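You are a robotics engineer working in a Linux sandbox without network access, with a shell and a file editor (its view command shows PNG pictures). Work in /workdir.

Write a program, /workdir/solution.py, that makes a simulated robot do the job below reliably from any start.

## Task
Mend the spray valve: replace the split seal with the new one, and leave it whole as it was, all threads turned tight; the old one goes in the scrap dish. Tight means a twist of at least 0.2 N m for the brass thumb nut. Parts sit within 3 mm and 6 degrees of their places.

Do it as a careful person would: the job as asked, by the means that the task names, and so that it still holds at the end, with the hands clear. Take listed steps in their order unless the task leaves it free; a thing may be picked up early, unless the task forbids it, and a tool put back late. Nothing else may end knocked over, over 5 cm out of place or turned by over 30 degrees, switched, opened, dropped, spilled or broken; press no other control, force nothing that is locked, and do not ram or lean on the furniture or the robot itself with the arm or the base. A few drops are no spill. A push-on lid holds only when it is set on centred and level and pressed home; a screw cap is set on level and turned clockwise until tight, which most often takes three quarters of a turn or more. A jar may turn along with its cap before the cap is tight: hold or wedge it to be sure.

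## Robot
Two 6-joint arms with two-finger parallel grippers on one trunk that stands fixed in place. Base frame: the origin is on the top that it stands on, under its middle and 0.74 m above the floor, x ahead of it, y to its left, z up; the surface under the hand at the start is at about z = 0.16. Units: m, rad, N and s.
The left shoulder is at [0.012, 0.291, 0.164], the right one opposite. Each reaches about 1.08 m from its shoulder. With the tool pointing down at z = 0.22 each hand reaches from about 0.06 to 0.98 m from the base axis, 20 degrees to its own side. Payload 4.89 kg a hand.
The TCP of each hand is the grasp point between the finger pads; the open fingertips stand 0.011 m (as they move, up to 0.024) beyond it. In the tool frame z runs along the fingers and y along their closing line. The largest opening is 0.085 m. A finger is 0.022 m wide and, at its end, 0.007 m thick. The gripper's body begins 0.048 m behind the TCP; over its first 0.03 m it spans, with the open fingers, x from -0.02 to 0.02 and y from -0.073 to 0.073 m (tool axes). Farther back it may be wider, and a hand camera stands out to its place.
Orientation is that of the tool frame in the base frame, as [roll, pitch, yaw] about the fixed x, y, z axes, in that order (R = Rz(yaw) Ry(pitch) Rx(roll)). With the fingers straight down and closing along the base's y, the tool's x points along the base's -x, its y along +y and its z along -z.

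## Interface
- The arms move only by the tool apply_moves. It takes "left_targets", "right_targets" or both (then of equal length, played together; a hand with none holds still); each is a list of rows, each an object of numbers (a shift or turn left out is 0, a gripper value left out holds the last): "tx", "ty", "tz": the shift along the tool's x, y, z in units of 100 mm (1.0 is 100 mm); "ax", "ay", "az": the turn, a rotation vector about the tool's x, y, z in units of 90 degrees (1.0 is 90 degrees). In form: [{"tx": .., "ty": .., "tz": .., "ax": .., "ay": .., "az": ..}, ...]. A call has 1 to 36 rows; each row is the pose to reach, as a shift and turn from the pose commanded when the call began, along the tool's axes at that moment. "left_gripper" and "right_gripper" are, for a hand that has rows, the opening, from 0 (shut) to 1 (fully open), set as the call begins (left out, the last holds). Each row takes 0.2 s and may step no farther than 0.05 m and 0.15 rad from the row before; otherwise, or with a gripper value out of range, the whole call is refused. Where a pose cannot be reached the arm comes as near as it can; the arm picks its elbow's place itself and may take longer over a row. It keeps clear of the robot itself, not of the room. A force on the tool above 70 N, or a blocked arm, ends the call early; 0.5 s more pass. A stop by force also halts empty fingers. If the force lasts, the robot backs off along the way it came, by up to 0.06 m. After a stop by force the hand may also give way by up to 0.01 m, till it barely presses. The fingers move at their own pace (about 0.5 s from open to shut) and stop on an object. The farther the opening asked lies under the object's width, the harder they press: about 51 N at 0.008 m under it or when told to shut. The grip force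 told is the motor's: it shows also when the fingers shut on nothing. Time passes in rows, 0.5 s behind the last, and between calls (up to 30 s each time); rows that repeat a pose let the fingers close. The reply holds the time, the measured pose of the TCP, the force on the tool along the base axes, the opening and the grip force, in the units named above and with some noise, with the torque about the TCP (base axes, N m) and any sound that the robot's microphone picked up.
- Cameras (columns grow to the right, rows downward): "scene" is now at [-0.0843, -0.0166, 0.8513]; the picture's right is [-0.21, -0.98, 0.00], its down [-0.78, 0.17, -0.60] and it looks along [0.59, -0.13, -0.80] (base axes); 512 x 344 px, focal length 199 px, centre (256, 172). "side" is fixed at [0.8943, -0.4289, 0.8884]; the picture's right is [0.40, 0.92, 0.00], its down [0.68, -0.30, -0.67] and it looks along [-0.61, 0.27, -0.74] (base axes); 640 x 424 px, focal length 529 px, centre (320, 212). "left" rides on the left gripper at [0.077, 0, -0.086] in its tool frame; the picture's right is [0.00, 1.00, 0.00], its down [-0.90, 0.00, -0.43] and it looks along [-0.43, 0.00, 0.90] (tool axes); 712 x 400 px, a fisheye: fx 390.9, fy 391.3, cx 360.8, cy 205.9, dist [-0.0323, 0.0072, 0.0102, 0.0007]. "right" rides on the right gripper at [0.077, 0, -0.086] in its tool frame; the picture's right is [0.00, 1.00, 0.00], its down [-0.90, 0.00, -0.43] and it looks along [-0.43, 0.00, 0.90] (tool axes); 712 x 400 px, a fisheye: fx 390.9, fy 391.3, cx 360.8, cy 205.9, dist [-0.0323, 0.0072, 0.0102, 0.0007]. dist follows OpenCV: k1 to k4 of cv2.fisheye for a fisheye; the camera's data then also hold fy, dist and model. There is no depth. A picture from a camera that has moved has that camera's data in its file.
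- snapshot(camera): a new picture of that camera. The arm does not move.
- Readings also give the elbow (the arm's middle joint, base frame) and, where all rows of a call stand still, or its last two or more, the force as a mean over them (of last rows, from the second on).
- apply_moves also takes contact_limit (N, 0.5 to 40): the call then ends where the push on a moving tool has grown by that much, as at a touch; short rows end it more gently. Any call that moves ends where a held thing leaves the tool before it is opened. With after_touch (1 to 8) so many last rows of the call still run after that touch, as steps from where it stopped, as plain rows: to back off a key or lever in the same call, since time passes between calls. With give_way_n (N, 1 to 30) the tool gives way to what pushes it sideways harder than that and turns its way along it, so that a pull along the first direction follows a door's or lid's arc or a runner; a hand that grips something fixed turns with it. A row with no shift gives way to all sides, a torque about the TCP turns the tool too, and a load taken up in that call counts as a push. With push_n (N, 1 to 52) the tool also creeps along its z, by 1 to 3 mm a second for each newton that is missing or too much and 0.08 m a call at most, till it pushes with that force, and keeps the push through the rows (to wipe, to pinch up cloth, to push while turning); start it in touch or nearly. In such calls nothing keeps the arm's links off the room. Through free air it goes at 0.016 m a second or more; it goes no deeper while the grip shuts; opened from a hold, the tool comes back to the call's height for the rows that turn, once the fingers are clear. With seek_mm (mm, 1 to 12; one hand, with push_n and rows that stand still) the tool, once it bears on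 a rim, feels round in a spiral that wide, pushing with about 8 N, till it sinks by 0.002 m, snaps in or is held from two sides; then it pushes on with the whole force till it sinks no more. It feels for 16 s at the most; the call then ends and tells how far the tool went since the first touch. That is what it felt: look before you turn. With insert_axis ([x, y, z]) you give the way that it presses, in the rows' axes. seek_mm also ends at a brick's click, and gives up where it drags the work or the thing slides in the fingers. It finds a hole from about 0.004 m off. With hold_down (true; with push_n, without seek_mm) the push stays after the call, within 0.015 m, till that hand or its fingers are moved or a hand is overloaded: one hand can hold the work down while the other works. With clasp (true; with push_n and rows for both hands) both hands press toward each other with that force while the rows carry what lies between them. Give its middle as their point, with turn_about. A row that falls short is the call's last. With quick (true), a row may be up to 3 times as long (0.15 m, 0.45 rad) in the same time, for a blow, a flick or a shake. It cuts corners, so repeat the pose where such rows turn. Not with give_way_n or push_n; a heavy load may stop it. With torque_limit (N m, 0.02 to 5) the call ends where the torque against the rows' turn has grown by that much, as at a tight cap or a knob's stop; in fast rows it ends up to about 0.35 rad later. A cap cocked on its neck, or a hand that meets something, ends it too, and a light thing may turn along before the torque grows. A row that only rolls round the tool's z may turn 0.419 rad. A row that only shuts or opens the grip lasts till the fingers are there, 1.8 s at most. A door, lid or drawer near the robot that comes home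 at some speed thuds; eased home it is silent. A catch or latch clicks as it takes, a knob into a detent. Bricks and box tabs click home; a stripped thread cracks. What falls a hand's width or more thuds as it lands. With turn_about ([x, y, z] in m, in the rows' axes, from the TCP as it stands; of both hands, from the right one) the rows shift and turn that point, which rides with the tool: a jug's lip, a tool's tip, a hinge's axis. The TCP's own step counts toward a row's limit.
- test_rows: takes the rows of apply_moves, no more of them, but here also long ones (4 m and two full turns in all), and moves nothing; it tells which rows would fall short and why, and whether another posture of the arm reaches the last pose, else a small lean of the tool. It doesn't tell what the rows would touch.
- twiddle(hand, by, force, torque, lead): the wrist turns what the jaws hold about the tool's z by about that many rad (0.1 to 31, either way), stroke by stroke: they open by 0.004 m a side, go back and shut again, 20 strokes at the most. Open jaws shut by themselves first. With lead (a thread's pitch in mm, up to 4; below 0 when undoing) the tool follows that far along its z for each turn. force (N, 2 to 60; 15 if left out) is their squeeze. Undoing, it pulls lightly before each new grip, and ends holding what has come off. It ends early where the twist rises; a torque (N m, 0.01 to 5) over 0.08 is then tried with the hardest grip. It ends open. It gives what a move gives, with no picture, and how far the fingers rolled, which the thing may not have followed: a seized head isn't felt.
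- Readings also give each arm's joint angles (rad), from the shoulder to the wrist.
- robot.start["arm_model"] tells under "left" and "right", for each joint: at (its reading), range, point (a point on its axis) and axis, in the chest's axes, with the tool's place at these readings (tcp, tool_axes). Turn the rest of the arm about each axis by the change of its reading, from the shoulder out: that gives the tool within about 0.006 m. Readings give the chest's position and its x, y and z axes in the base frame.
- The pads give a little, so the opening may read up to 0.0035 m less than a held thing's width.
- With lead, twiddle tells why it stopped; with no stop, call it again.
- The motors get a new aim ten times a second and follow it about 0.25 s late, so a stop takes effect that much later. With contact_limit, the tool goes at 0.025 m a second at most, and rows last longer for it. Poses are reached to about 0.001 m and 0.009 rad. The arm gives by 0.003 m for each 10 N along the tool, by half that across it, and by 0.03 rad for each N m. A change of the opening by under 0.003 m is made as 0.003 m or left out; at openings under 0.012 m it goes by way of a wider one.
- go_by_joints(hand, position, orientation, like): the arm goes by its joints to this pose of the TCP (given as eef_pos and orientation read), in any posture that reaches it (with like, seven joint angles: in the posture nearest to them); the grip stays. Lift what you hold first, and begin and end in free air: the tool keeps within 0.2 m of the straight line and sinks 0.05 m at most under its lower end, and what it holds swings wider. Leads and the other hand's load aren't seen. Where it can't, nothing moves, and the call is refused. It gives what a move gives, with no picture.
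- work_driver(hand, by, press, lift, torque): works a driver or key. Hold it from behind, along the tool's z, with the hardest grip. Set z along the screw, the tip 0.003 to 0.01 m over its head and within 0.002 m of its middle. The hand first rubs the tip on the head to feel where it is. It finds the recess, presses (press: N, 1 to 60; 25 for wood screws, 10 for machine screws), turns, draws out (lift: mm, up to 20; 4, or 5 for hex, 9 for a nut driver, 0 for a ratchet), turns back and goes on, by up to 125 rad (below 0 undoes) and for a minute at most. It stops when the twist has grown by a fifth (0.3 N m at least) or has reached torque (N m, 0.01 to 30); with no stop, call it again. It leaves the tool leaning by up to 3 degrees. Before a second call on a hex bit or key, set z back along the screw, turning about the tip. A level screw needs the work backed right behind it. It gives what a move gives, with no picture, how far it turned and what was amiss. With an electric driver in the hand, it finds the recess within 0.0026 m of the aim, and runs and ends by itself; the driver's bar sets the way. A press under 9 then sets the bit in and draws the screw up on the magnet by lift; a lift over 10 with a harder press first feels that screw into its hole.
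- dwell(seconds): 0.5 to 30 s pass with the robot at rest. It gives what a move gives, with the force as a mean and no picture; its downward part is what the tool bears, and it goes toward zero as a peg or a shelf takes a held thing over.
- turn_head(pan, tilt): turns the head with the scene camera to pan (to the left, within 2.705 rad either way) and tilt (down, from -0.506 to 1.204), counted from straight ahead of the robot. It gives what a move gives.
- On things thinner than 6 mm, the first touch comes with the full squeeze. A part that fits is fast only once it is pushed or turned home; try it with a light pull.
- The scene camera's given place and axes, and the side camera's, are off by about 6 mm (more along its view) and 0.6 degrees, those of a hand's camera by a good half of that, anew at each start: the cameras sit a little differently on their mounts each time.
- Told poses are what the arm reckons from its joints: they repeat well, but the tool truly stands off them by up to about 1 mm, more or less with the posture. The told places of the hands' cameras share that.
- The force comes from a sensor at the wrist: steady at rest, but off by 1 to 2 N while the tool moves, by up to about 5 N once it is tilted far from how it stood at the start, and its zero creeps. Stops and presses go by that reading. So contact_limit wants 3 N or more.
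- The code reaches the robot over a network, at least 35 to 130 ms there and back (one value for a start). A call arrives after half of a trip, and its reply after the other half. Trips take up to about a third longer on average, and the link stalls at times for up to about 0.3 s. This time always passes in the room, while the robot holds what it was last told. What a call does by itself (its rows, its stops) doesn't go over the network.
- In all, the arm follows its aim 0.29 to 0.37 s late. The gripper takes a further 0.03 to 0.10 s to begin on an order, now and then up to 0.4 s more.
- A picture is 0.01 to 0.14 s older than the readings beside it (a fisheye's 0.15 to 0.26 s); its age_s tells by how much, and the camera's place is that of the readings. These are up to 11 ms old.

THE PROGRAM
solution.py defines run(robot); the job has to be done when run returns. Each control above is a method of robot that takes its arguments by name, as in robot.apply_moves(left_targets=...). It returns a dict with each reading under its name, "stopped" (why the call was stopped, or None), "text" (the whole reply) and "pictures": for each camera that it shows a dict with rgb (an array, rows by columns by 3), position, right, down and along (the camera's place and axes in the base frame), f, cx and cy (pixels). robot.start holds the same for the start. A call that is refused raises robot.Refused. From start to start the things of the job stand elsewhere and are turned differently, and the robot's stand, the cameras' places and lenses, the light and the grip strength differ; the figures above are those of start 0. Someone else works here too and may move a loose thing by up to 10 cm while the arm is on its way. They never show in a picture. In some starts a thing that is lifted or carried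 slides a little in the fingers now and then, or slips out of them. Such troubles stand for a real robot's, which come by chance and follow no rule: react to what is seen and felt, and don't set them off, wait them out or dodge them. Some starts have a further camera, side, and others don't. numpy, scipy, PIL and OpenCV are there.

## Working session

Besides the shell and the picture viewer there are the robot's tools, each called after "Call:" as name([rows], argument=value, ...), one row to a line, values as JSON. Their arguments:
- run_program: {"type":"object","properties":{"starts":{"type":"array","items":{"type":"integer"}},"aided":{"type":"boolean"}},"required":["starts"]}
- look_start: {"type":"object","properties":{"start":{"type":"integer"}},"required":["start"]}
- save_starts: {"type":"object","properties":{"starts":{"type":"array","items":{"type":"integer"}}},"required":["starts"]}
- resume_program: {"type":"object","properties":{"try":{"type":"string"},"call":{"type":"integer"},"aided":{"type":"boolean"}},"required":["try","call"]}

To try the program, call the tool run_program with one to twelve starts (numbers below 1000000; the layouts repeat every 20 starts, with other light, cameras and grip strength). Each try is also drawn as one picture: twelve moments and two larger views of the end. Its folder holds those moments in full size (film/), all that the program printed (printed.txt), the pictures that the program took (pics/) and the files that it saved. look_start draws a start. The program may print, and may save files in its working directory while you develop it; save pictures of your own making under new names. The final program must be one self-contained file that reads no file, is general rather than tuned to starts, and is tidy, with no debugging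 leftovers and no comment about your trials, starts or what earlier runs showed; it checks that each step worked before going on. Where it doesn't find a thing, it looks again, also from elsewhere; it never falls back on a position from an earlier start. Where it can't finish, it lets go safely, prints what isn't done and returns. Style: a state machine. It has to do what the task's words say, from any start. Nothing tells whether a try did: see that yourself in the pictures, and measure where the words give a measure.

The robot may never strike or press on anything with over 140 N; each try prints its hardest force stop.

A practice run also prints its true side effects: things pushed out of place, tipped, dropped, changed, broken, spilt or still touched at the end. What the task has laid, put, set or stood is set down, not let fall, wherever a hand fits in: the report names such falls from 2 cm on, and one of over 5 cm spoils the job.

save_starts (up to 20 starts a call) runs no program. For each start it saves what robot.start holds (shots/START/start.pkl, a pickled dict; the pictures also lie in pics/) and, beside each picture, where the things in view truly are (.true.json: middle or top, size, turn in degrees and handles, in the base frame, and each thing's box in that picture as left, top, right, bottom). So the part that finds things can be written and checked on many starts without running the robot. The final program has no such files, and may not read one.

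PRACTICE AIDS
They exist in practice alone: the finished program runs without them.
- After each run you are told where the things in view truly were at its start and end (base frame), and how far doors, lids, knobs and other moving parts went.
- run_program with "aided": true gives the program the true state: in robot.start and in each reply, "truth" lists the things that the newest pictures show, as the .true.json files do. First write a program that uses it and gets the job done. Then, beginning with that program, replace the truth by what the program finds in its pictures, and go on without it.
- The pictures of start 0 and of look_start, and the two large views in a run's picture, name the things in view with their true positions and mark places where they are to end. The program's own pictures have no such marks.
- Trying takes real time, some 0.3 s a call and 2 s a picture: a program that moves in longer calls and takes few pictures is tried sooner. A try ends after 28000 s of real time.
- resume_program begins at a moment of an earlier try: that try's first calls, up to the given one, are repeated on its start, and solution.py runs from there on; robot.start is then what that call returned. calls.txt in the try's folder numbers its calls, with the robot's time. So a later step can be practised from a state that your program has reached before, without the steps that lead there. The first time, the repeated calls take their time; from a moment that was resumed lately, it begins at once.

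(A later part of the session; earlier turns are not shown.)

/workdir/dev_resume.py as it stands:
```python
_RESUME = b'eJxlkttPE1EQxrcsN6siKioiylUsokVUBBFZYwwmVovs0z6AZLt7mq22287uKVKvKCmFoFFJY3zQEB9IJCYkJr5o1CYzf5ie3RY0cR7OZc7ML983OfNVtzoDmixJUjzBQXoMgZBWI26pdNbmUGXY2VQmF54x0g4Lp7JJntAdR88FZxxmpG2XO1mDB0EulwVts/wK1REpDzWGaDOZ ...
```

```bash
cd /workdir && ls && wc -l head.py vision.py arm.py job.py dev.py && cat build.sh && cat head.py && cat vision.py
```

```text
__pycache__
arm.py
base.py
body.py
body_collect.py
build.sh
cal0.py
core.py
dd.py
dev.py
dev_resume.py
ds.py
head.py
hook.py
job.py
mont.py
motion.py
mounts.pkl
pics
resume.py
runs
shots
solution.py
start0
summ.py
t_close.py
t_dims.py
t_dims2.py
t_dims3.py
t_dims4.py
t_dish.py
t_find.py
t_flat.py
t_hand.py
t_held.py
t_loc.py
t_roll.py
t_roll2.py
v
vision.py
   12 head.py
  431 vision.py
  123 arm.py
  584 job.py
   85 dev.py
 1235 total
#!/bin/bash
cd /workdir
( cat head.py; sed -n '/^UP = /,$p' vision.py; cat arm.py job.py; [ "$1" = final ] || cat dev.py "${@:2}" ) > solution.py
python3 -m py_compile solution.py && wc -l solution.py
"""Mends the spray valve: takes it apart, scraps the split seal, fits the new one and screws it shut."""

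from dataclasses import dataclass
from enum import Enum, auto
from functools import cached_property

import cv2
import numpy as np
from scipy.ndimage import map_coordinates
from scipy.optimize import least_squares
from scipy.spatial.transform import Rotation

from dataclasses import dataclass
from functools import cached_property

import cv2
import numpy as np
from scipy.ndimage import map_coordinates
from scipy.optimize import least_squares
from scipy.spatial.transform import Rotation

UP = np.array([0.0, 0.0, 1.0])


@dataclass(frozen=True)
class Shape:
    """A turned part: a cylinder with a bore, and rings of dark dots (count, radius) on top."""

    name: str
    colour: str
    radius: float
    height: float
    bore: float = 0.0
    dots: tuple = ()
    bevel: float = 0.0
    knurl: float = 0.0
    whole: bool = True


NUT = Shape("thumb nut", "brass", 0.0117, 0.012, bore=0.0035, knurl=0.0007)
FACE = Shape("spray face", "blue", 0.026, 0.021, dots=((16, 0.0165), (16, 0.0205)), bevel=0.0022)
DIFFUSER = Shape("diffuser", "white", 0.0192, 0.009, bore=0.004, dots=((8, 0.0078),))
OLD_SEAL = Shape("split seal", "dark", 0.0173, 0.009, bore=0.0106, bevel=0.001)
NEW_SEAL = Shape("new seal", "red", 0.0173, 0.009, bore=0.0106, bevel=0.001)
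BOSS = Shape("boss", "brass", 0.0084, 0.002, dots=((6, 0.0061),), whole=False)
STUD = Shape("stud", "brass", 0.003, 0.006, whole=False)
DISH = Shape("scrap dish", "brass", 0.056, 0.025)


def unit(v):
    return v / np.maximum(np.linalg.norm(v, axis=-1, keepdims=True), 1e-12)


def ramp(x, low, high):
    return np.clip((x - low) / (high - low), 0, 1)


@dataclass
class Pose:
    """The middle of a part and the direction of its axis."""

    centre: np.ndarray
    axis: np.ndarray

    @property
    def tilt(self):
        return float(np.arccos(np.clip(self.axis[2], -1, 1)))

    @property
    def frame(self):
        first = unit(np.cross([0.0, 1.0, 0.0] if abs(self.axis[1]) < 0.9 else UP, self.axis))
        return np.array([first, np.cross(self.axis, first), self.axis])

    def moved(self, change):
        return Pose(self.centre + change[:3], unit(self.axis + change[3:5] @ self.frame[:2]))


class View:
    """A picture of the hand camera. mount corrects the camera's told place: a shift and a turn in its
    own axes, and the level offset between the places told for it and for the tool."""

    def __init__(self, picture, mount):
        self.rgb = picture["rgb"].astype(np.float32)
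        self.focal = np.array([picture["f"], picture["fy"]])
        self.middle = np.array([picture["cx"], picture["cy"]])
        self.dist = np.array(picture["dist"])
        self.told_eye = np.array(picture["position"])
        self.told_axes = Rotation.from_matrix([picture[k] for k in ("right", "down", "along")]).as_matrix()
        self.maps = {}
        self.remount(mount)

    def remount(self, mount):
        self.eye = self.told_eye + mount[:3] @ self.told_axes - [*mount[6:], 0]
        self.axes = Rotation.from_rotvec(mount[3:6]).as_matrix() @ self.told_axes

    def project(self, points):
        local = (points - self.eye) @ self.axes.T
        off = np.hypot(local[..., 0], local[..., 1]) + 1e-12
        angle = np.minimum(np.arctan2(off, local[..., 2]), 1.5)
        bent = angle * np.polyval([*self.dist[::-1], 1], angle**2)
        return local[..., :2] * (bent / off)[..., None] * self.focal + self.middle

    def shows(self, pixels, margin=3):
        return np.all((pixels > margin) & (pixels < np.array(self.rgb.shape[1::-1]) - 1 - margin), axis=-1)

    def glare(self, point):
        """The share of the picture round a point that is blown out."""
        patch = cv2.getRectSubPix(self.rgb, (41, 41), tuple(self.project(point)))
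        return float(np.mean(patch.min(2) > 240))

    def flatten(self, image, corner, cells, cell, z):
        """The image as it would lie on the level plane at height z, indexed [x, y]; 0 where unseen."""
        coarse = np.maximum(cells // 8, 2)
        x, y = (np.linspace(0, (n - 1) * cell, m) + c for c, n, m in zip(corner, cells, coarse))
        pixels = self.project(np.stack(np.broadcast_arrays(x[:, None], y[None], z), -1)).astype(np.float32)
        scale = (coarse - 1) / (cells - 1)
        pixels = cv2.warpAffine(pixels, np.array([[scale[1], 0, 0], [0, scale[0], 0]]), tuple(cells[::-1]),
                                flags=cv2.INTER_LINEAR | cv2.WARP_INVERSE_MAP, borderMode=cv2.BORDER_REPLICATE)
        return cv2.remap(image, pixels, None, cv2.INTER_LINEAR)

    @cached_property
    def balanced(self):
        """The picture without its colour cast: most of the bench is grey."""
        pixels = self.rgb[::4, ::4].reshape(-1, 3)
        plain = pixels[(pixels.min(1) > 60) & (pixels.max(1) < 245)]
        cast = np.median(plain / plain.mean(1, keepdims=True), 0) if len(plain) > 100 else np.ones(3)
        return cv2.GaussianBlur(self.rgb / cast.astype(np.float32), (0, 0), 0.7)

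    def likeness(self, colour):
        """For each pixel, from 0 to 1, how much it looks like a part of this colour."""
        if colour not in self.maps:
            red, green, blue = cv2.split(self.balanced)
            total = red + green + blue + 30
            if colour == "red":
                found = ramp((red - green) / total, 0.14, 0.30)
            elif colour == "blue":
                found = ramp((blue - red) / total, 0.08, 0.20)
            elif colour == "brass":
                found = ramp((np.minimum(red, green) - blue) / total, 0.05, 0.15)
            elif colour == "dark":
                grey = 1 - ramp(np.ptp(self.balanced, axis=2), 25, 60)
                brightest = self.balanced.max(2)
                around = cv2.morphologyEx(brightest, cv2.MORPH_CLOSE, np.ones((45, 45)))
                found = cv2.morphologyEx(grey * ramp(1 - brightest / around, 0.1, 0.4), cv2.MORPH_CLOSE, np.ones((5, 5)))
            else:
                found = (1 - ramp(np.ptp(self.balanced, axis=2) / total, 0.04, 0.08)) * ramp(total, 200, 350)
            self.maps[colour] = found.astype(np.float32)
        return self.maps[colour]

    @cached_property
    def dottiness(self):
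        """How much each pixel looks like the middle of a small dark dot, and the picture's Laplacian."""
        smooth = cv2.GaussianBlur(np.log(self.rgb.max(2) + 10), (0, 0), 1.3)
        xx, yy, xy = (cv2.Sobel(smooth, -1, a, b) for a, b in ((2, 0), (0, 2), (1, 1)))
        return np.maximum((xx + yy) / 2 - np.hypot((xx - yy) / 2, xy), 0), xx + yy

    @cached_property
    def dots(self):
        """The middles of all small dark dots."""
        strength, bowl = self.dottiness
        peaks = (strength == cv2.dilate(strength, np.ones((3, 3)))) & (strength > 0.03)
        y, x = np.array(np.nonzero(peaks[1:-1, 1:-1])) + 1
        shift = np.stack([vertex(bowl[y, x - 1], bowl[y, x], bowl[y, x + 1]),
                          vertex(bowl[y - 1, x], bowl[y, x], bowl[y + 1, x])], -1)
        return np.stack([x, y], -1) + shift


def vertex(before, peak, after):
    """Where a parabola through three samples peaks, counted from the middle one."""
    return np.clip((after - before) / np.maximum(2 * (2 * peak - before - after), 1e-9), -1, 1)


def sample(image, pixels):
    if image.ndim == 3:
        return np.stack([sample(image[..., k], pixels) for k in range(image.shape[2])], -1)
    return map_coordinates(image, [pixels[..., 1], pixels[..., 0]], order=1, mode="nearest")


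def circle(count, phase=0.0):
    angle = phase + np.arange(count) * 2 * np.pi / count
    return np.stack([np.cos(angle), np.sin(angle), np.zeros(count)], -1)


def outline(shape, eye):
    """The edges of a part that are seen from eye (in its own axes): their points and directions, a
    direction that leads out of the part, and whether they border on the background."""
    half, edges = shape.height / 2 - shape.bevel, []
    for radius, wall in ((shape.radius, 1), (shape.bore, -1))[: 2 if shape.bore else 1]:
        outward = circle(int(np.clip(radius * 3000, 24, 48)))
        for end in (1, -1)[: 2 if shape.whole else 1]:
            points = outward * (radius + shape.knurl * (wall > 0 > end * eye[2])) + UP * end * half
            side, cap = (np.sum(face * (eye - points), -1) > 0 for face in (wall * outward, end * UP))
            edges.append([a[side | cap] for a in (points, np.cross(UP, outward), wall * outward + end * UP, side != cap)])
    away = np.hypot(*eye[:2])
    for side in (1, -1) if away > 2 * shape.radius else ():
        heights = np.arange(0.001 - half, half, 0.0015)[:, None]
        outward = circle(1, np.arctan2(eye[1], eye[0]) + side * np.arccos(shape.radius / away)) + 0 * heights
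        edges.append([outward * (shape.radius + shape.knurl) + UP * heights, UP + 0 * outward, outward, np.ones(len(heights), bool)])
    points, *rest = (np.concatenate(column) for column in zip(*edges))
    path = points[:, None] + unit(eye - points)[:, None] * np.geomspace(0.0005, 0.06, 40)[:, None]
    off = np.hypot(path[..., 0], path[..., 1])
    inside = (off > shape.bore + 1e-4) & (off < shape.radius - 1e-4)
    seen = ~np.any(inside & (abs(path[..., 2]) < half - 1e-4), axis=1)
    return points[seen], *(column[seen] for column in rest)


def trace(view, shape, pose, border_only):
    """The part's edges as they would show in the picture: points, their pixels and outward normals."""
    frame = pose.frame
    points, along, outward, border = outline(shape, frame @ (view.eye - pose.centre))
    pixels, ahead, beside = (view.project(pose.centre + (points + 1e-4 * d) @ frame) for d in (0, along, outward))
    normals = unit((ahead - pixels)[:, ::-1] * [1, -1])
    normals *= np.sign(np.sum(normals * (beside - pixels), -1))[:, None]
    use = view.shows(pixels) & (border | (not border_only))
    return points[use], pixels[use], normals[use]


def match_edges(view, shape, pose, reach, by_colour):
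    """Pairs points of the part's edges with edges of the picture up to reach pixels away. Gives the
    points, the normals in the picture, the pixels found and their weights."""
    points, pixels, normals = trace(view, shape, pose, by_colour or not shape.whole)
    steps = np.arange(-reach - 1.5, reach + 1.6, 0.5)
    lines = pixels[:, None] + normals[:, None] * steps[:, None]
    if by_colour:
        profile = sample(view.likeness(shape.colour), lines)
        strength = (profile[:, :-4] - profile[:, 4:]) / 0.4
    else:
        profile = sample(view.balanced, lines)
        strength = np.linalg.norm(profile[:, :-4] - profile[:, 4:], axis=-1) / 40
    steps = steps[2:-2]
    middle = strength[:, 1:-1]
    peaks = (middle >= strength[:, :-2]) & (middle > strength[:, 2:])
    merit = peaks * np.clip(middle, 0, 1.5) * np.exp(-((steps[1:-1] / reach) ** 2))
    rows, best = np.arange(len(points)), merit.argmax(1) + 1
    shift = steps[best] + 0.5 * vertex(*(strength[rows, best + k] for k in (-1, 0, 1)))
    weights = np.where(merit.max(1, initial=0) > 0, ramp(strength[rows, best], 0.3, 1.0), 0)
    return points, normals, pixels + normals * shift[:, None], weights


def match_dots(view, shape, pose, reach):
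    """Like match_edges, for the dots on top of the part."""
    frame, top = pose.frame, UP * shape.height / 2
    points = np.zeros((0, 3))
    if shape.dots and (view.eye - pose.centre) @ pose.axis > 0.4 * np.linalg.norm(view.eye - pose.centre):
        count = shape.dots[0][0]
        turns = np.array([np.concatenate([circle(n, phase) * radius + top for n, radius in shape.dots])
                          for phase in np.arange(16) * np.pi / 8 / count])
        pixels = view.project(pose.centre + turns @ frame)
        near = view.dots[np.linalg.norm(view.dots - pixels.mean((0, 1)), axis=1) < np.ptp(pixels, axis=(0, 1)).max()]
        if len(near):
            gaps = np.linalg.norm(pixels[:, :, None] - near, axis=-1)
            best = np.minimum(gaps.min(2), reach).sum(1).argmin()
            use = view.shows(pixels[best])
            points, found = turns[best, use], near[gaps[best, use].argmin(1)]
            weights = 2.0 * (gaps[best, use].min(1) < reach)
    if not len(points):
        return points, np.zeros((0, 2)), np.zeros((0, 2)), np.zeros(0)
    here, there = (view.project(pose.centre + (points + d) @ frame) for d in (0, 1e-3 * np.cross(UP, points)))
    return points, unit((there - here)[:, ::-1] * [1, -1]), found, weights


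def misses(view, pose, match):
    points, normals, found, weights = match
    return weights * np.sum(normals * (view.project(pose.centre + points @ pose.frame) - found), -1)


def refine(views, shape, pose, passes, free=5):
    """Moves the pose till the part's edges and dots lie on those of the pictures. A pass is a reach in
    pixels and whether to go by colour; free is 2 (level shifts), 3 (all shifts) or 5 (tilts too)."""
    usual = np.array([0.005, 0.005, 0.005, 0.15, 0.15])
    for reach, by_colour in passes:
        matches = [(v, match_edges(v, shape, pose, reach, by_colour)) for v in views if shape is not BOSS]
        matches += [(v, match_dots(v, shape, pose, reach)) for v in views if not by_colour]

        def errors(change, pose=pose, matches=matches):
            moved = pose.moved(usual * np.pad(change, (0, 5 - free)))
            return np.concatenate([misses(v, moved, m) for v, m in matches] + [change])

        change = least_squares(errors, np.zeros(free), loss="cauchy", f_scale=reach / 3, max_nfev=12).x
        pose = pose.moved(usual * np.pad(change, (0, 5 - free)))
    return pose


def dots_found(view, shape, pose):
    """The share of the part's dots that are where the pose puts them."""
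    return np.count_nonzero(match_dots(view, shape, pose, 1.3)[3]) / sum(n for n, _ in shape.dots)


def edges_found(view, shape, pose):
    """The share of the part's edges that are where the pose puts them."""
    match = match_edges(view, shape, pose, 2, False)
    return np.mean(ramp(match[3], 0, 0.5) * (abs(misses(view, pose, match)) < 1.3 * match[3]))


def agreement(views, shape, pose):
    """How well the pictures bear out that the part is there: about 0 for not at all, 1 for fully."""
    marks = []
    for view in views:
        _, pixels, normals = trace(view, shape, pose, True)
        if len(pixels) < 8:
            marks.append(0.0)
            continue
        inside, outside = (sample(view.likeness(shape.colour), pixels + d * normals) for d in (-2.5, 2.5))
        colour = np.mean(inside) if shape in (DIFFUSER, BOSS) else np.mean(inside - outside)
        detail = edges_found(view, shape, pose)
        if shape.dots:
            share = 0.25 if shape is FACE else 0.8
            detail += share * (dots_found(view, shape, pose) - detail)
        marks.append(np.sqrt(max(colour, 0)) * detail)
    return float(np.mean(marks))


def ring_kernel(cell, low, high, size):
    """A kernel that averages over a ring, and the angle of each of its cells."""
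    steps = np.arange(-int(size / cell), int(size / cell) + 1) * cell
    off = np.hypot(steps[:, None], steps)
    ring = ramp(off, low - cell / 2, low + cell / 2) - ramp(off, high - cell / 2, high + cell / 2)
    return (ring / ring.sum()).astype(np.float32), np.arctan2(steps, steps[:, None]).astype(np.float32)


def response(view, shape, corner, cells, cell, z, by_dots):
    """For each cell of a level grid, how much the picture looks as if the part's middle were there."""
    if by_dots:
        spread = max(0.6, 0.0006 * view.focal[0] / (view.eye[2] - z))
        marks = ramp(view.dottiness[0], 0.02, 0.12) * cv2.blur(view.likeness(shape.colour), (9, 9)) ** 2
        marks = cv2.GaussianBlur(marks, (0, 0), spread) * 4 * spread**2
        flat, total = view.flatten(marks, corner, cells, cell, z + shape.height / 2), 0
        for count, radius in shape.dots:
            ring, angle = ring_kernel(cell, radius - 0.0008, radius + 0.0008, radius + 0.002)
            total += np.hypot(*(cv2.filter2D(flat, -1, ring * wave(count * angle)) for wave in (np.cos, np.sin)))
        return total
    size = shape.radius + 0.012
    kernel = ring_kernel(cell, shape.bore + 0.001, shape.radius - 0.001, size)[0]
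    kernel -= ring_kernel(cell, shape.radius + 0.004, size - 0.002, size)[0]
    if shape.bore > shape.radius / 2:
        kernel -= 0.4 * ring_kernel(cell, -cell, shape.bore / 2, size)[0]
    return cv2.filter2D(view.flatten(view.likeness(shape.colour), corner, cells, cell, z), -1, kernel)


def sweep(views, shape, low, high, heights, cell, count=1, by_dots=None):
    """The likeliest places of the part within a box, best first, each with its strength. A place has
    to show in two of the pictures, if there are two."""
    by_dots = shape is DIFFUSER if by_dots is None else by_dots
    cell = min(cell, 0.001) if by_dots else cell
    pad = int((shape.radius + 0.012) / cell)
    corner = np.array(low) - pad * cell
    cells = np.ceil((np.array(high) - low) / cell).astype(int) + 2 * pad
    layers = []
    for z in heights:
        maps = np.sort([response(v, shape, corner, cells, cell, z, by_dots) for v in views], axis=0)[-2:]
        maps = np.maximum(maps, 0)
        layers.append(np.prod(maps, axis=0)[pad:-pad, pad:-pad] ** (1 / len(maps)))
    strength, level = np.max(layers, axis=0), np.argmax(layers, axis=0)
    places = []
    for _ in range(count):
        x, y = np.unravel_index(strength.argmax(), strength.shape)
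        places.append((np.array([low[0] + x * cell, low[1] + y * cell, heights[level[x, y]]]), float(strength[x, y])))
        cv2.circle(strength, (int(y), int(x)), int(1.5 * shape.radius / cell), 0, -1)
    return places


COARSE = ((10, True), (6, True), (4, True))
NEARBY = ((5, False), (4, False))
FINE = ((3, False), (2, False), (1.5, False))


def fit(views, shape, guess, free=5, first=COARSE):
    pose = refine(views, shape, guess, (NEARBY if shape is DIFFUSER else first) + FINE, free)
    return pose, agreement(views, shape, pose)


def locate(views, shape, near, within):
    """The pose of a part that lies, leans or stands about near, and how well the pictures agree."""
    heights = np.arange(max(near[2] - within, shape.height / 2), near[2] + within, 0.002)
    (centre, _), = sweep(views, shape, near[:2] - within, near[:2] + within, heights, 0.001)
    flat = [fit(views, shape, Pose(centre, axis), 3) for axis in ((UP, -UP) if shape is FACE else (UP,))]
    flat += [fit(views, shape, Pose(start, UP), 3, NEARBY) for start in (near, centre - UP * shape.height / 3)]
    flat = max(flat, key=lambda found: found[1])
    tilted = [fit(views, shape, flat[0])]
    if flat[1] < 0.7:
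        tilted += [fit(views, shape, Pose(centre, axis)) for axis in (*unit(circle(6) * 0.6 + UP), *circle(12)[:6])]
    tilted = max(tilted, key=lambda found: found[1])
    return tilted if tilted[1] > flat[1] + 0.08 and abs(tilted[0].axis[2]) < 0.994 else flat


def dish_middle(view, near):
    """The middle of the dish from its outline, or None if it doesn't show whole about near."""
    cell, corner = 0.002, near[:2] - 0.18
    flat = view.flatten(view.likeness(DISH.colour), corner, np.array([180, 180]), cell, DISH.height)
    for blob in cv2.findContours((flat > 0.4).astype(np.uint8), cv2.RETR_EXTERNAL, cv2.CHAIN_APPROX_SIMPLE)[0]:
        (y, x), sides, _ = cv2.minAreaRect(blob)
        if 0.085 < min(sides) * cell and max(sides) * cell < 0.145:
            return np.array([*corner + cell * np.array([x, y]), 0.0])
    return None


def clutter(views, low, high, cell):
    """For each cell of the bench, how much of an edge the pictures show there; 1 where none shows it."""
    cells = np.ceil((np.array(high) - low) / cell).astype(int)
    total, seen = np.full(cells, 0.2), np.full(cells, 0.2)
    for view in views:
        grey = np.log(view.balanced.min(2) + 20)
        sharp = abs(cv2.GaussianBlur(grey, (0, 0), 0.8) - cv2.GaussianBlur(grey, (0, 0), 2.0))
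        edges = cv2.dilate(np.maximum(ramp(sharp, 0.004, 0.016), view.likeness("brass")), np.ones((3, 3)))
        above_fingers = np.zeros_like(edges)
        above_fingers[: int(view.middle[1] + 0.1 * view.focal[1])] = 1
        total += view.flatten(edges * above_fingers, low, cells, cell, 0.006)
        seen += view.flatten(above_fingers, low, cells, cell, 0.006)
    return total / seen


def calibrate(views, tools, near):
    """Finds the camera's mount from the dots on the seated spray face: three pictures from far and three
    from near, with the tool at the given places and turns. Gives None if they don't agree."""
    rows = np.concatenate([np.hstack([turn.as_matrix()[:2, :2], np.eye(2)]) for _, turn in tools])
    told = np.concatenate([(view.told_eye - at)[:2] for view, (at, _) in zip(views, tools)])
    offset = np.linalg.lstsq(rows, told, rcond=None)[0][2:]
    usual = np.array([0.005, 0.005, 0.005, 0.006, 0.006, 0.006])

    def apply(values):
        mount = np.concatenate([values[:6] * usual, offset])
        for view in views:
            view.remount(mount)
        return mount, [Pose(near + [*shift * 0.005, 0], UP) for shift in (values[6:8], values[8:]) for _ in range(3)]

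    def errors(values, matches):
        return np.concatenate([*map(misses, views, apply(values)[1], matches), values])

    poses, values = [face_by_dots(view, near)[0] for view in views], np.zeros(10)
    for loss in ("soft_l1", "cauchy", "cauchy"):
        matches = [match_dots(view, FACE, pose, 2.0) for view, pose in zip(views, poses)]
        values = least_squares(errors, values, args=(matches,), loss=loss).x
        mount, poses = apply(values)
    shares = np.reshape([dots_found(view, FACE, pose) for view, pose in zip(views, poses)], (2, 3))
    return (mount, poses[-1]) if np.median(shares, axis=1).min() > 0.4 else None


def face_by_dots(view, near):
    """The upright spray face from its dots in one picture, and the share of them found."""
    heights = near[2] + np.arange(-0.018, 0.019, 0.002)
    (centre, _), = sweep([view], FACE, near[:2] - 0.025, near[:2] + 0.025, heights, 0.0005, by_dots=True)
    pose = refine([view], FACE, Pose(centre, UP), FINE, 3)
    return pose, dots_found(view, FACE, pose)
```

```bash
cd /workdir && cat arm.py && cat dev.py resume.py hook.py
```

```text
DOWN = Rotation.from_euler("xyz", [np.pi, 0.0, np.pi])
FULL_OPENING = 0.085
TOUCH = 4.0


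class Setback(Exception):
    """A step did not work out; the job goes on by looking again."""


def attitude(yaw, lean=0.0):
    """The tool pointing down, turned by yaw and leaning about its closing line, away from its camera."""
    return Rotation.from_euler("ZY", [yaw, lean]) * DOWN


def heading(angle):
    return np.array([np.cos(angle), np.sin(angle), 0.0])


def finger_reach(opening):
    """How far the fingertips stand beyond the TCP; they swing forward as they close."""
    return np.sqrt(0.0571**2 - (0.03706 - (FULL_OPENING - opening) / 2) ** 2) - 0.03246


class Arm:
    """Moves one arm to poses in the base frame, and keeps track of what it was last told."""

    def __init__(self, robot, side):
        self.robot, self.side, self.reply = robot, side, robot.start
        self.base = np.array(robot.start["arm_model"][side]["point"][0][:2])
        self.adopt()

    def read(self, name):
        return np.array(self.reply[f"{self.side}_{name}"])

    @property
    def measured(self):
        return self.read("eef_pos"), Rotation.from_euler("xyz", self.read("orientation"))

    @property
    def wrist(self):
        return self.read("joint angles")[-1] * (1 if self.side == "left" else -1)

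    def adopt(self):
        """Takes the measured pose as the commanded one, as the robot does after a stop."""
        self.pos, self.frame = self.measured
        yaw, self.lean, _ = (self.frame * DOWN.inv()).as_euler("ZYX")
        about = self.wrist - self.read("joint angles")[0] * (1 if self.side == "left" else -1)
        self.yaw = about + (yaw - about + np.pi) % (2 * np.pi) - np.pi
        if abs(self.lean) < 0.02:
            self.lean = 0.0
        self.astray = True

    def send(self, poses, opening=None, roll=False, **limits):
        """One call through the poses (place, yaw, lean). Tells whether the last one was reached."""
        back, rows = self.frame.inv(), []
        for pos, yaw, lean in poses:
            turn = [0, 0, self.yaw - yaw] if roll else (back * attitude(yaw, lean)).as_rotvec()
            values = [*back.apply(pos - self.pos) * 10, *np.array(turn) / (np.pi / 2)]
            rows.append(dict(zip(("tx", "ty", "tz", "ax", "ay", "az"), map(float, values))))
        order = {f"{self.side}_targets": rows}
        if opening is not None:
            order[f"{self.side}_gripper"] = float(np.clip(opening / FULL_OPENING, 0, 1))
        self.reply = self.robot.apply_moves(**order, **limits)
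        if self.reply["stopped"] or self.fell_short or "push_n" in limits:
            self.adopt()
            return False
        self.pos, self.yaw, self.lean = poses[-1]
        self.frame, self.astray = attitude(self.yaw, self.lean), False
        return True

    @property
    def fell_short(self):
        return any("out of reach" in name for name in self.reply)

    @property
    def touched(self):
        return "force on the tool changed" in (self.reply["stopped"] or "")

    def move(self, pos=None, yaw=None, lean=None, step=0.04, turn=0.41, rest=0, **options):
        """Goes straight to a pose in rows of at most step and turn. Tells whether it got there."""
        start = np.array([*self.pos, self.yaw, self.lean])
        end = np.array([*(self.pos if pos is None else pos), self.yaw if yaw is None else yaw,
                        self.lean if lean is None else lean])
        way = end - start
        roll = bool(np.hypot(*way[:2]) < 1e-6 and abs(way[2]) < 0.002 and abs(way[3]) > 0.15
                    and end[4] == start[4] == 0)
        if roll and self.astray and not self.send([(self.pos, self.yaw, self.lean)]):
            return False
        count = max(np.linalg.norm(way[:3]) / step, np.sum(abs(way[3:])) / (turn if roll else min(turn, 0.13)), 1)
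        shares = np.linspace(0, 1, int(np.ceil(count)) + 1)[1:]
        poses = [(p[:3], p[3], p[4]) for p in start + way * shares[:, None]]
        poses += poses[-1:] * rest
        size = 36 if roll or not way[3] else 22
        return all(self.send(poses[k: k + size], roll=roll, **options) for k in range(0, len(poses), size))

    def go(self, *args, **options):
        if not self.move(*args, **options):
            raise Setback(self.reply["stopped"] or "the pose is out of reach")

    def grip(self, opening):
        self.move(opening=opening)

    def rise(self, z, **options):
        self.go([*self.pos[:2], max(z, self.pos[2])], **options)

    def lower(self, z):
        """Goes straight down to z or to a touch, and tells whether it was a touch."""
        if self.move([*self.pos[:2], z], step=0.005, contact_limit=TOUCH):
            return False
        if not self.touched:
            raise Setback(self.reply["stopped"] or "the pose is out of reach")
        return True

    def swing(self, angle, radius, z):
        """Swings the hand round the arm's own base, as by its first joint alone."""
        out = self.pos[:2] - self.base
        now, size, yaw = np.arctan2(out[1], out[0]), np.linalg.norm(out), self.yaw
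        shares = np.linspace(0, 1, int(abs(angle - now) * max(size, radius) / 0.04) + 3)[1:]
        poses = [([*self.base, z] + (size + (radius - size) * s) * heading(now + (angle - now) * s),
                  yaw + (angle - now) * s, 0.0) for s in shares]
        return all(self.send(poses[k: k + 20]) for k in range(0, len(poses), 20))


# ---------------- development only
import builtins, pickle, time, traceback
_LOG = open("log.txt", "w"); _PICS = []; _TRUTH = {}; _real_print = builtins.print; _SETBACKS = []
_N = {'thumb nut': 'brass thumb nut', 'spray face': 'spray face', 'diffuser': 'diffuser', 'new seal': 'new seal', 'split seal': 'split seal'}
_M = []
def print(*a):
    t = _M[0].arm.reply.get('t') if _M else 0
    _LOG.write(f"{t} " + " ".join(map(str, a)) + "\n"); _LOG.flush()
    if not str(a[0]).startswith(' '): _SETBACKS.append(" ".join(map(str, a))[:75])
def _mm(v): return "[" + " ".join(f"{x*1000:.1f}" for x in v) + "]"
def _truth(shape):
    t = _TRUTH.get(_N.get(shape.name)); return f"true {_mm(t['centre'])} t{t.get('tilt')}" if t else ""
_STATES = {}; _LIMIT = 1300; _RESUME = None; _HOOK = None
_SH = {s.name: s for s in (NUT, FACE, DIFFUSER, OLD_SEAL, NEW_SEAL, BOSS, STUD, DISH)}
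def _enc(x):
    if isinstance(x, Shape): return 'shape:' + x.name
    if isinstance(x, Pose): return ('pose', x.centre.copy(), x.axis.copy())
    if isinstance(x, dict): return {_enc(k): _enc(v) for k, v in x.items()}
    if isinstance(x, (list, tuple, set)): return type(x)(map(_enc, x))
    return x.astype(np.float16) if isinstance(x, np.ndarray) and x.size > 1000 else x
def _dec(x):
    if isinstance(x, str) and x.startswith('shape:'): return _SH[x[6:]]
    if isinstance(x, tuple) and len(x) == 3 and isinstance(x[0], str) and x[0] == 'pose': return Pose(x[1], x[2])
    if isinstance(x, dict): return {_dec(k): _dec(v) for k, v in x.items()}
    if isinstance(x, (list, tuple, set)): return type(x)(map(_dec, x))
    return x.astype(float) if isinstance(x, np.ndarray) else x
def _wrap(name, after):
    f = getattr(Mender, name)
    def g(self, *a, **k):
        r = f(self, *a, **k); after(self, r, *a, **k); return r
    setattr(Mender, name, g)
def _state(name):
    f = getattr(Mender, name)
    def g(self):
        print(f" == {name} {STEPS[min(self.step, len(STEPS)-1)][0].name} call {_CALLS[0]}")
        _STATES[_CALLS[0]] = (name, _enc({k: v for k, v in vars(self).items() if k not in ('robot', 'arm', 'idle_arm')}), (self.arm.pos, self.arm.yaw, self.arm.lean))
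        pickle.dump(_STATES, open('states.pkl', 'wb'))
        if self.arm.reply['t'] > _LIMIT: raise RuntimeError('too long')
        return f(self)
    setattr(Mender, name, g)
for _s in State: _state(_s.name.lower())
_CALLS = [0]
class _Robot:
    def __init__(s, r): s.r = r; s.start = {'arm_model': {'left': {'point': [[.06, .42, 0]]}, 'right': {'point': [[.06, -.42, 0]]}}, **r.start}; s.Refused = r.Refused
    def snapshot(s, **k):
        r = s.r.snapshot(**k); _CALLS[0] += 1; T = {t['name']: t for t in r.get('truth', [])}; _TRUTH.update(T); m = _M[0]
        import inspect
        _PICS.append(dict(call=_CALLS[0], tag=[f.function for f in inspect.stack(0)[2:6]], part=STEPS[min(m.step, len(STEPS)-1)][0].name, truth=T, mount=m.mount.copy(), at=m.arm.measured[0], ori=m.arm.read('orientation')))
        pickle.dump(_PICS, open('log.pkl', 'wb')); return r
    def apply_moves(s, **k):
        r = s.r.apply_moves(**k); _CALLS[0] += 1
        extra = {a: b for a, b in r.items() if not a.startswith(('left', 'right', 'chest', 'head', 'truth', 'pictures', 'text', 'stopped', 'stops so')) and a != 't'}
        if r['stopped'] or extra or 'contact_limit' in k or 'torque_limit' in k:
            print(f"      {_CALLS[0]} {_mm(r['left_eef_pos'])} F{r['left_contact_force']} T{r['left_wrist_torque'][2]} w{r['left_grip_width']} g{r['left_grip_force']} q{r['left_joint angles'][6]} {(r['stopped'] or '')[15:50]} {str(extra)[:150] if extra else ''}")
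        return r
_wrap('examine', lambda s, r, shape, near, *a: print(f"   examine {_mm(near)} -> " + (f"{_mm(r[0].centre)} t{np.degrees(r[0].tilt):.0f} mark {r[1]:.2f} " if r[0] else "none ") + _truth(shape) + f" pic {_CALLS[0]}"))
_fit = fit
def fit(views, shape, *a):
    r = _fit(views, shape, *a)
    import sys
    if sys._getframe(2).f_code.co_name == 'max' or sys._getframe(2).f_code.co_name == 'descend_around': print(f"   close {shape.name} {_mm(r[0].centre - a[0].centre)} mark {r[1]:.2f}")
    return r
_wrap('track_valve', lambda s, r, *a: print(f"   track {r} {_mm(s.valve)}"))
_wrap('sight_stud', lambda s, r: print(f"   stud {_mm(s.valve)} pic {_CALLS[0]}"))
_wrap('sight_dish', lambda s, r: print(f"   dish {_mm(r)} true {_TRUTH.get('scrap dish', {}).get('centre')}"))
_wrap('measure_held', lambda s, r, v: print(f"   held {_mm(s.held.centre)} slant {r if r is None else round(r, 2)} w{s.arm.read('grip_width')} g{s.arm.read('grip_force')}"))
_wrap('plan_grasp', lambda s, r, *a: print(f"   plan {_mm(r[0])} {np.round(r[1:], 2)}"))
_wrap('plan_parking', lambda s, r, *a: print(f"   park {_mm(r[0])} {r[1]:.2f}"))
_wrap('calibrate_at', lambda s, r, n: print(f"   calib {_mm(n)} {bool(r)} {_mm(s.mount)}"))
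_wrap('find_handle', lambda s, r, n: print(f"   handle {np.degrees(np.arctan2(-s.handle[1], -s.handle[0])):.0f} true {_TRUTH.get('clamped spray valve', {}).get('yaw')}"))
def run(robot):
    try:
        m = Mender(_Robot(robot)); _M.append(m)
        if _RESUME:
            import base64, zlib
            _CALLS[0], (name, state, at) = pickle.loads(zlib.decompress(base64.b64decode(_RESUME)))
            vars(m).update(_dec(state))
            if at: m.arm.pos, m.arm.yaw, m.arm.lean = at; m.arm.frame = attitude(*at[1:])
            m.stow = lambda: (vars(m).pop('stow'), State[name.upper()])[1]
        (_HOOK or Mender.run)(m)
    except Exception:
        print(traceback.format_exc()); _real_print(traceback.format_exc()[-600:])
    _real_print(" | ".join(_SETBACKS)[-900:])
import sys,pickle,zlib,base64,subprocess
def write(call,state,extra):
    open('dev_resume.py','w').write(f"_RESUME = {base64.b64encode(zlib.compress(pickle.dumps((call,state),2)))!r}\n")
    subprocess.run(['./build.sh','dev','dev_resume.py',*extra])
if __name__=='__main__':
    S=pickle.load(open(f'runs/{sys.argv[1]}/states.pkl','rb')); c=int(sys.argv[2]); write(c,S[c],sys.argv[3:]); print(S[c][0])
def _HOOK(m):
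    arm = m.arm
    m.held = Pose(np.array([0, 0, .021]), -UP)
    view = m.sight_stud()
    at, turn = arm.measured
    pose, mark = fit([view], NUT, Pose(at + turn.apply(m.held.centre), UP), 3, NEARBY)
    off = pose.centre - at; print(' held', _mm(off), mark)
    for dx in (0, 0.0005):
        arm.go([*(m.valve[:2] - off[:2] + [dx, 0]), arm.pos[2]])
        arm.go([*arm.pos[:2], 0.155], rest=2)
        v = m.look(); print(' ', _truth(NUT))
        arm.lower(0.13)
        v = m.look(); print(' ', _truth(NUT))
        if arm.pos[2] + off[2] > 0.12:
            arm.move(rest=2, push_n=8, seek_mm=3); print(' seek', arm.reply['text'][-400:])
            v = m.look(); print(' ', _truth(NUT))
        arm.move(arm.pos - .0005 * UP, arm.yaw - 3.5, torque_limit=0.15)
        v = m.look(); print(' ', _truth(NUT))
        arm.move(arm.pos + .01 * UP, step=0.002, contact_limit=4)
        v = m.look(); print(' pulled', _truth(NUT))
        if arm.touched: break
        arm.rise(0.165); arm.go(yaw=0)
```

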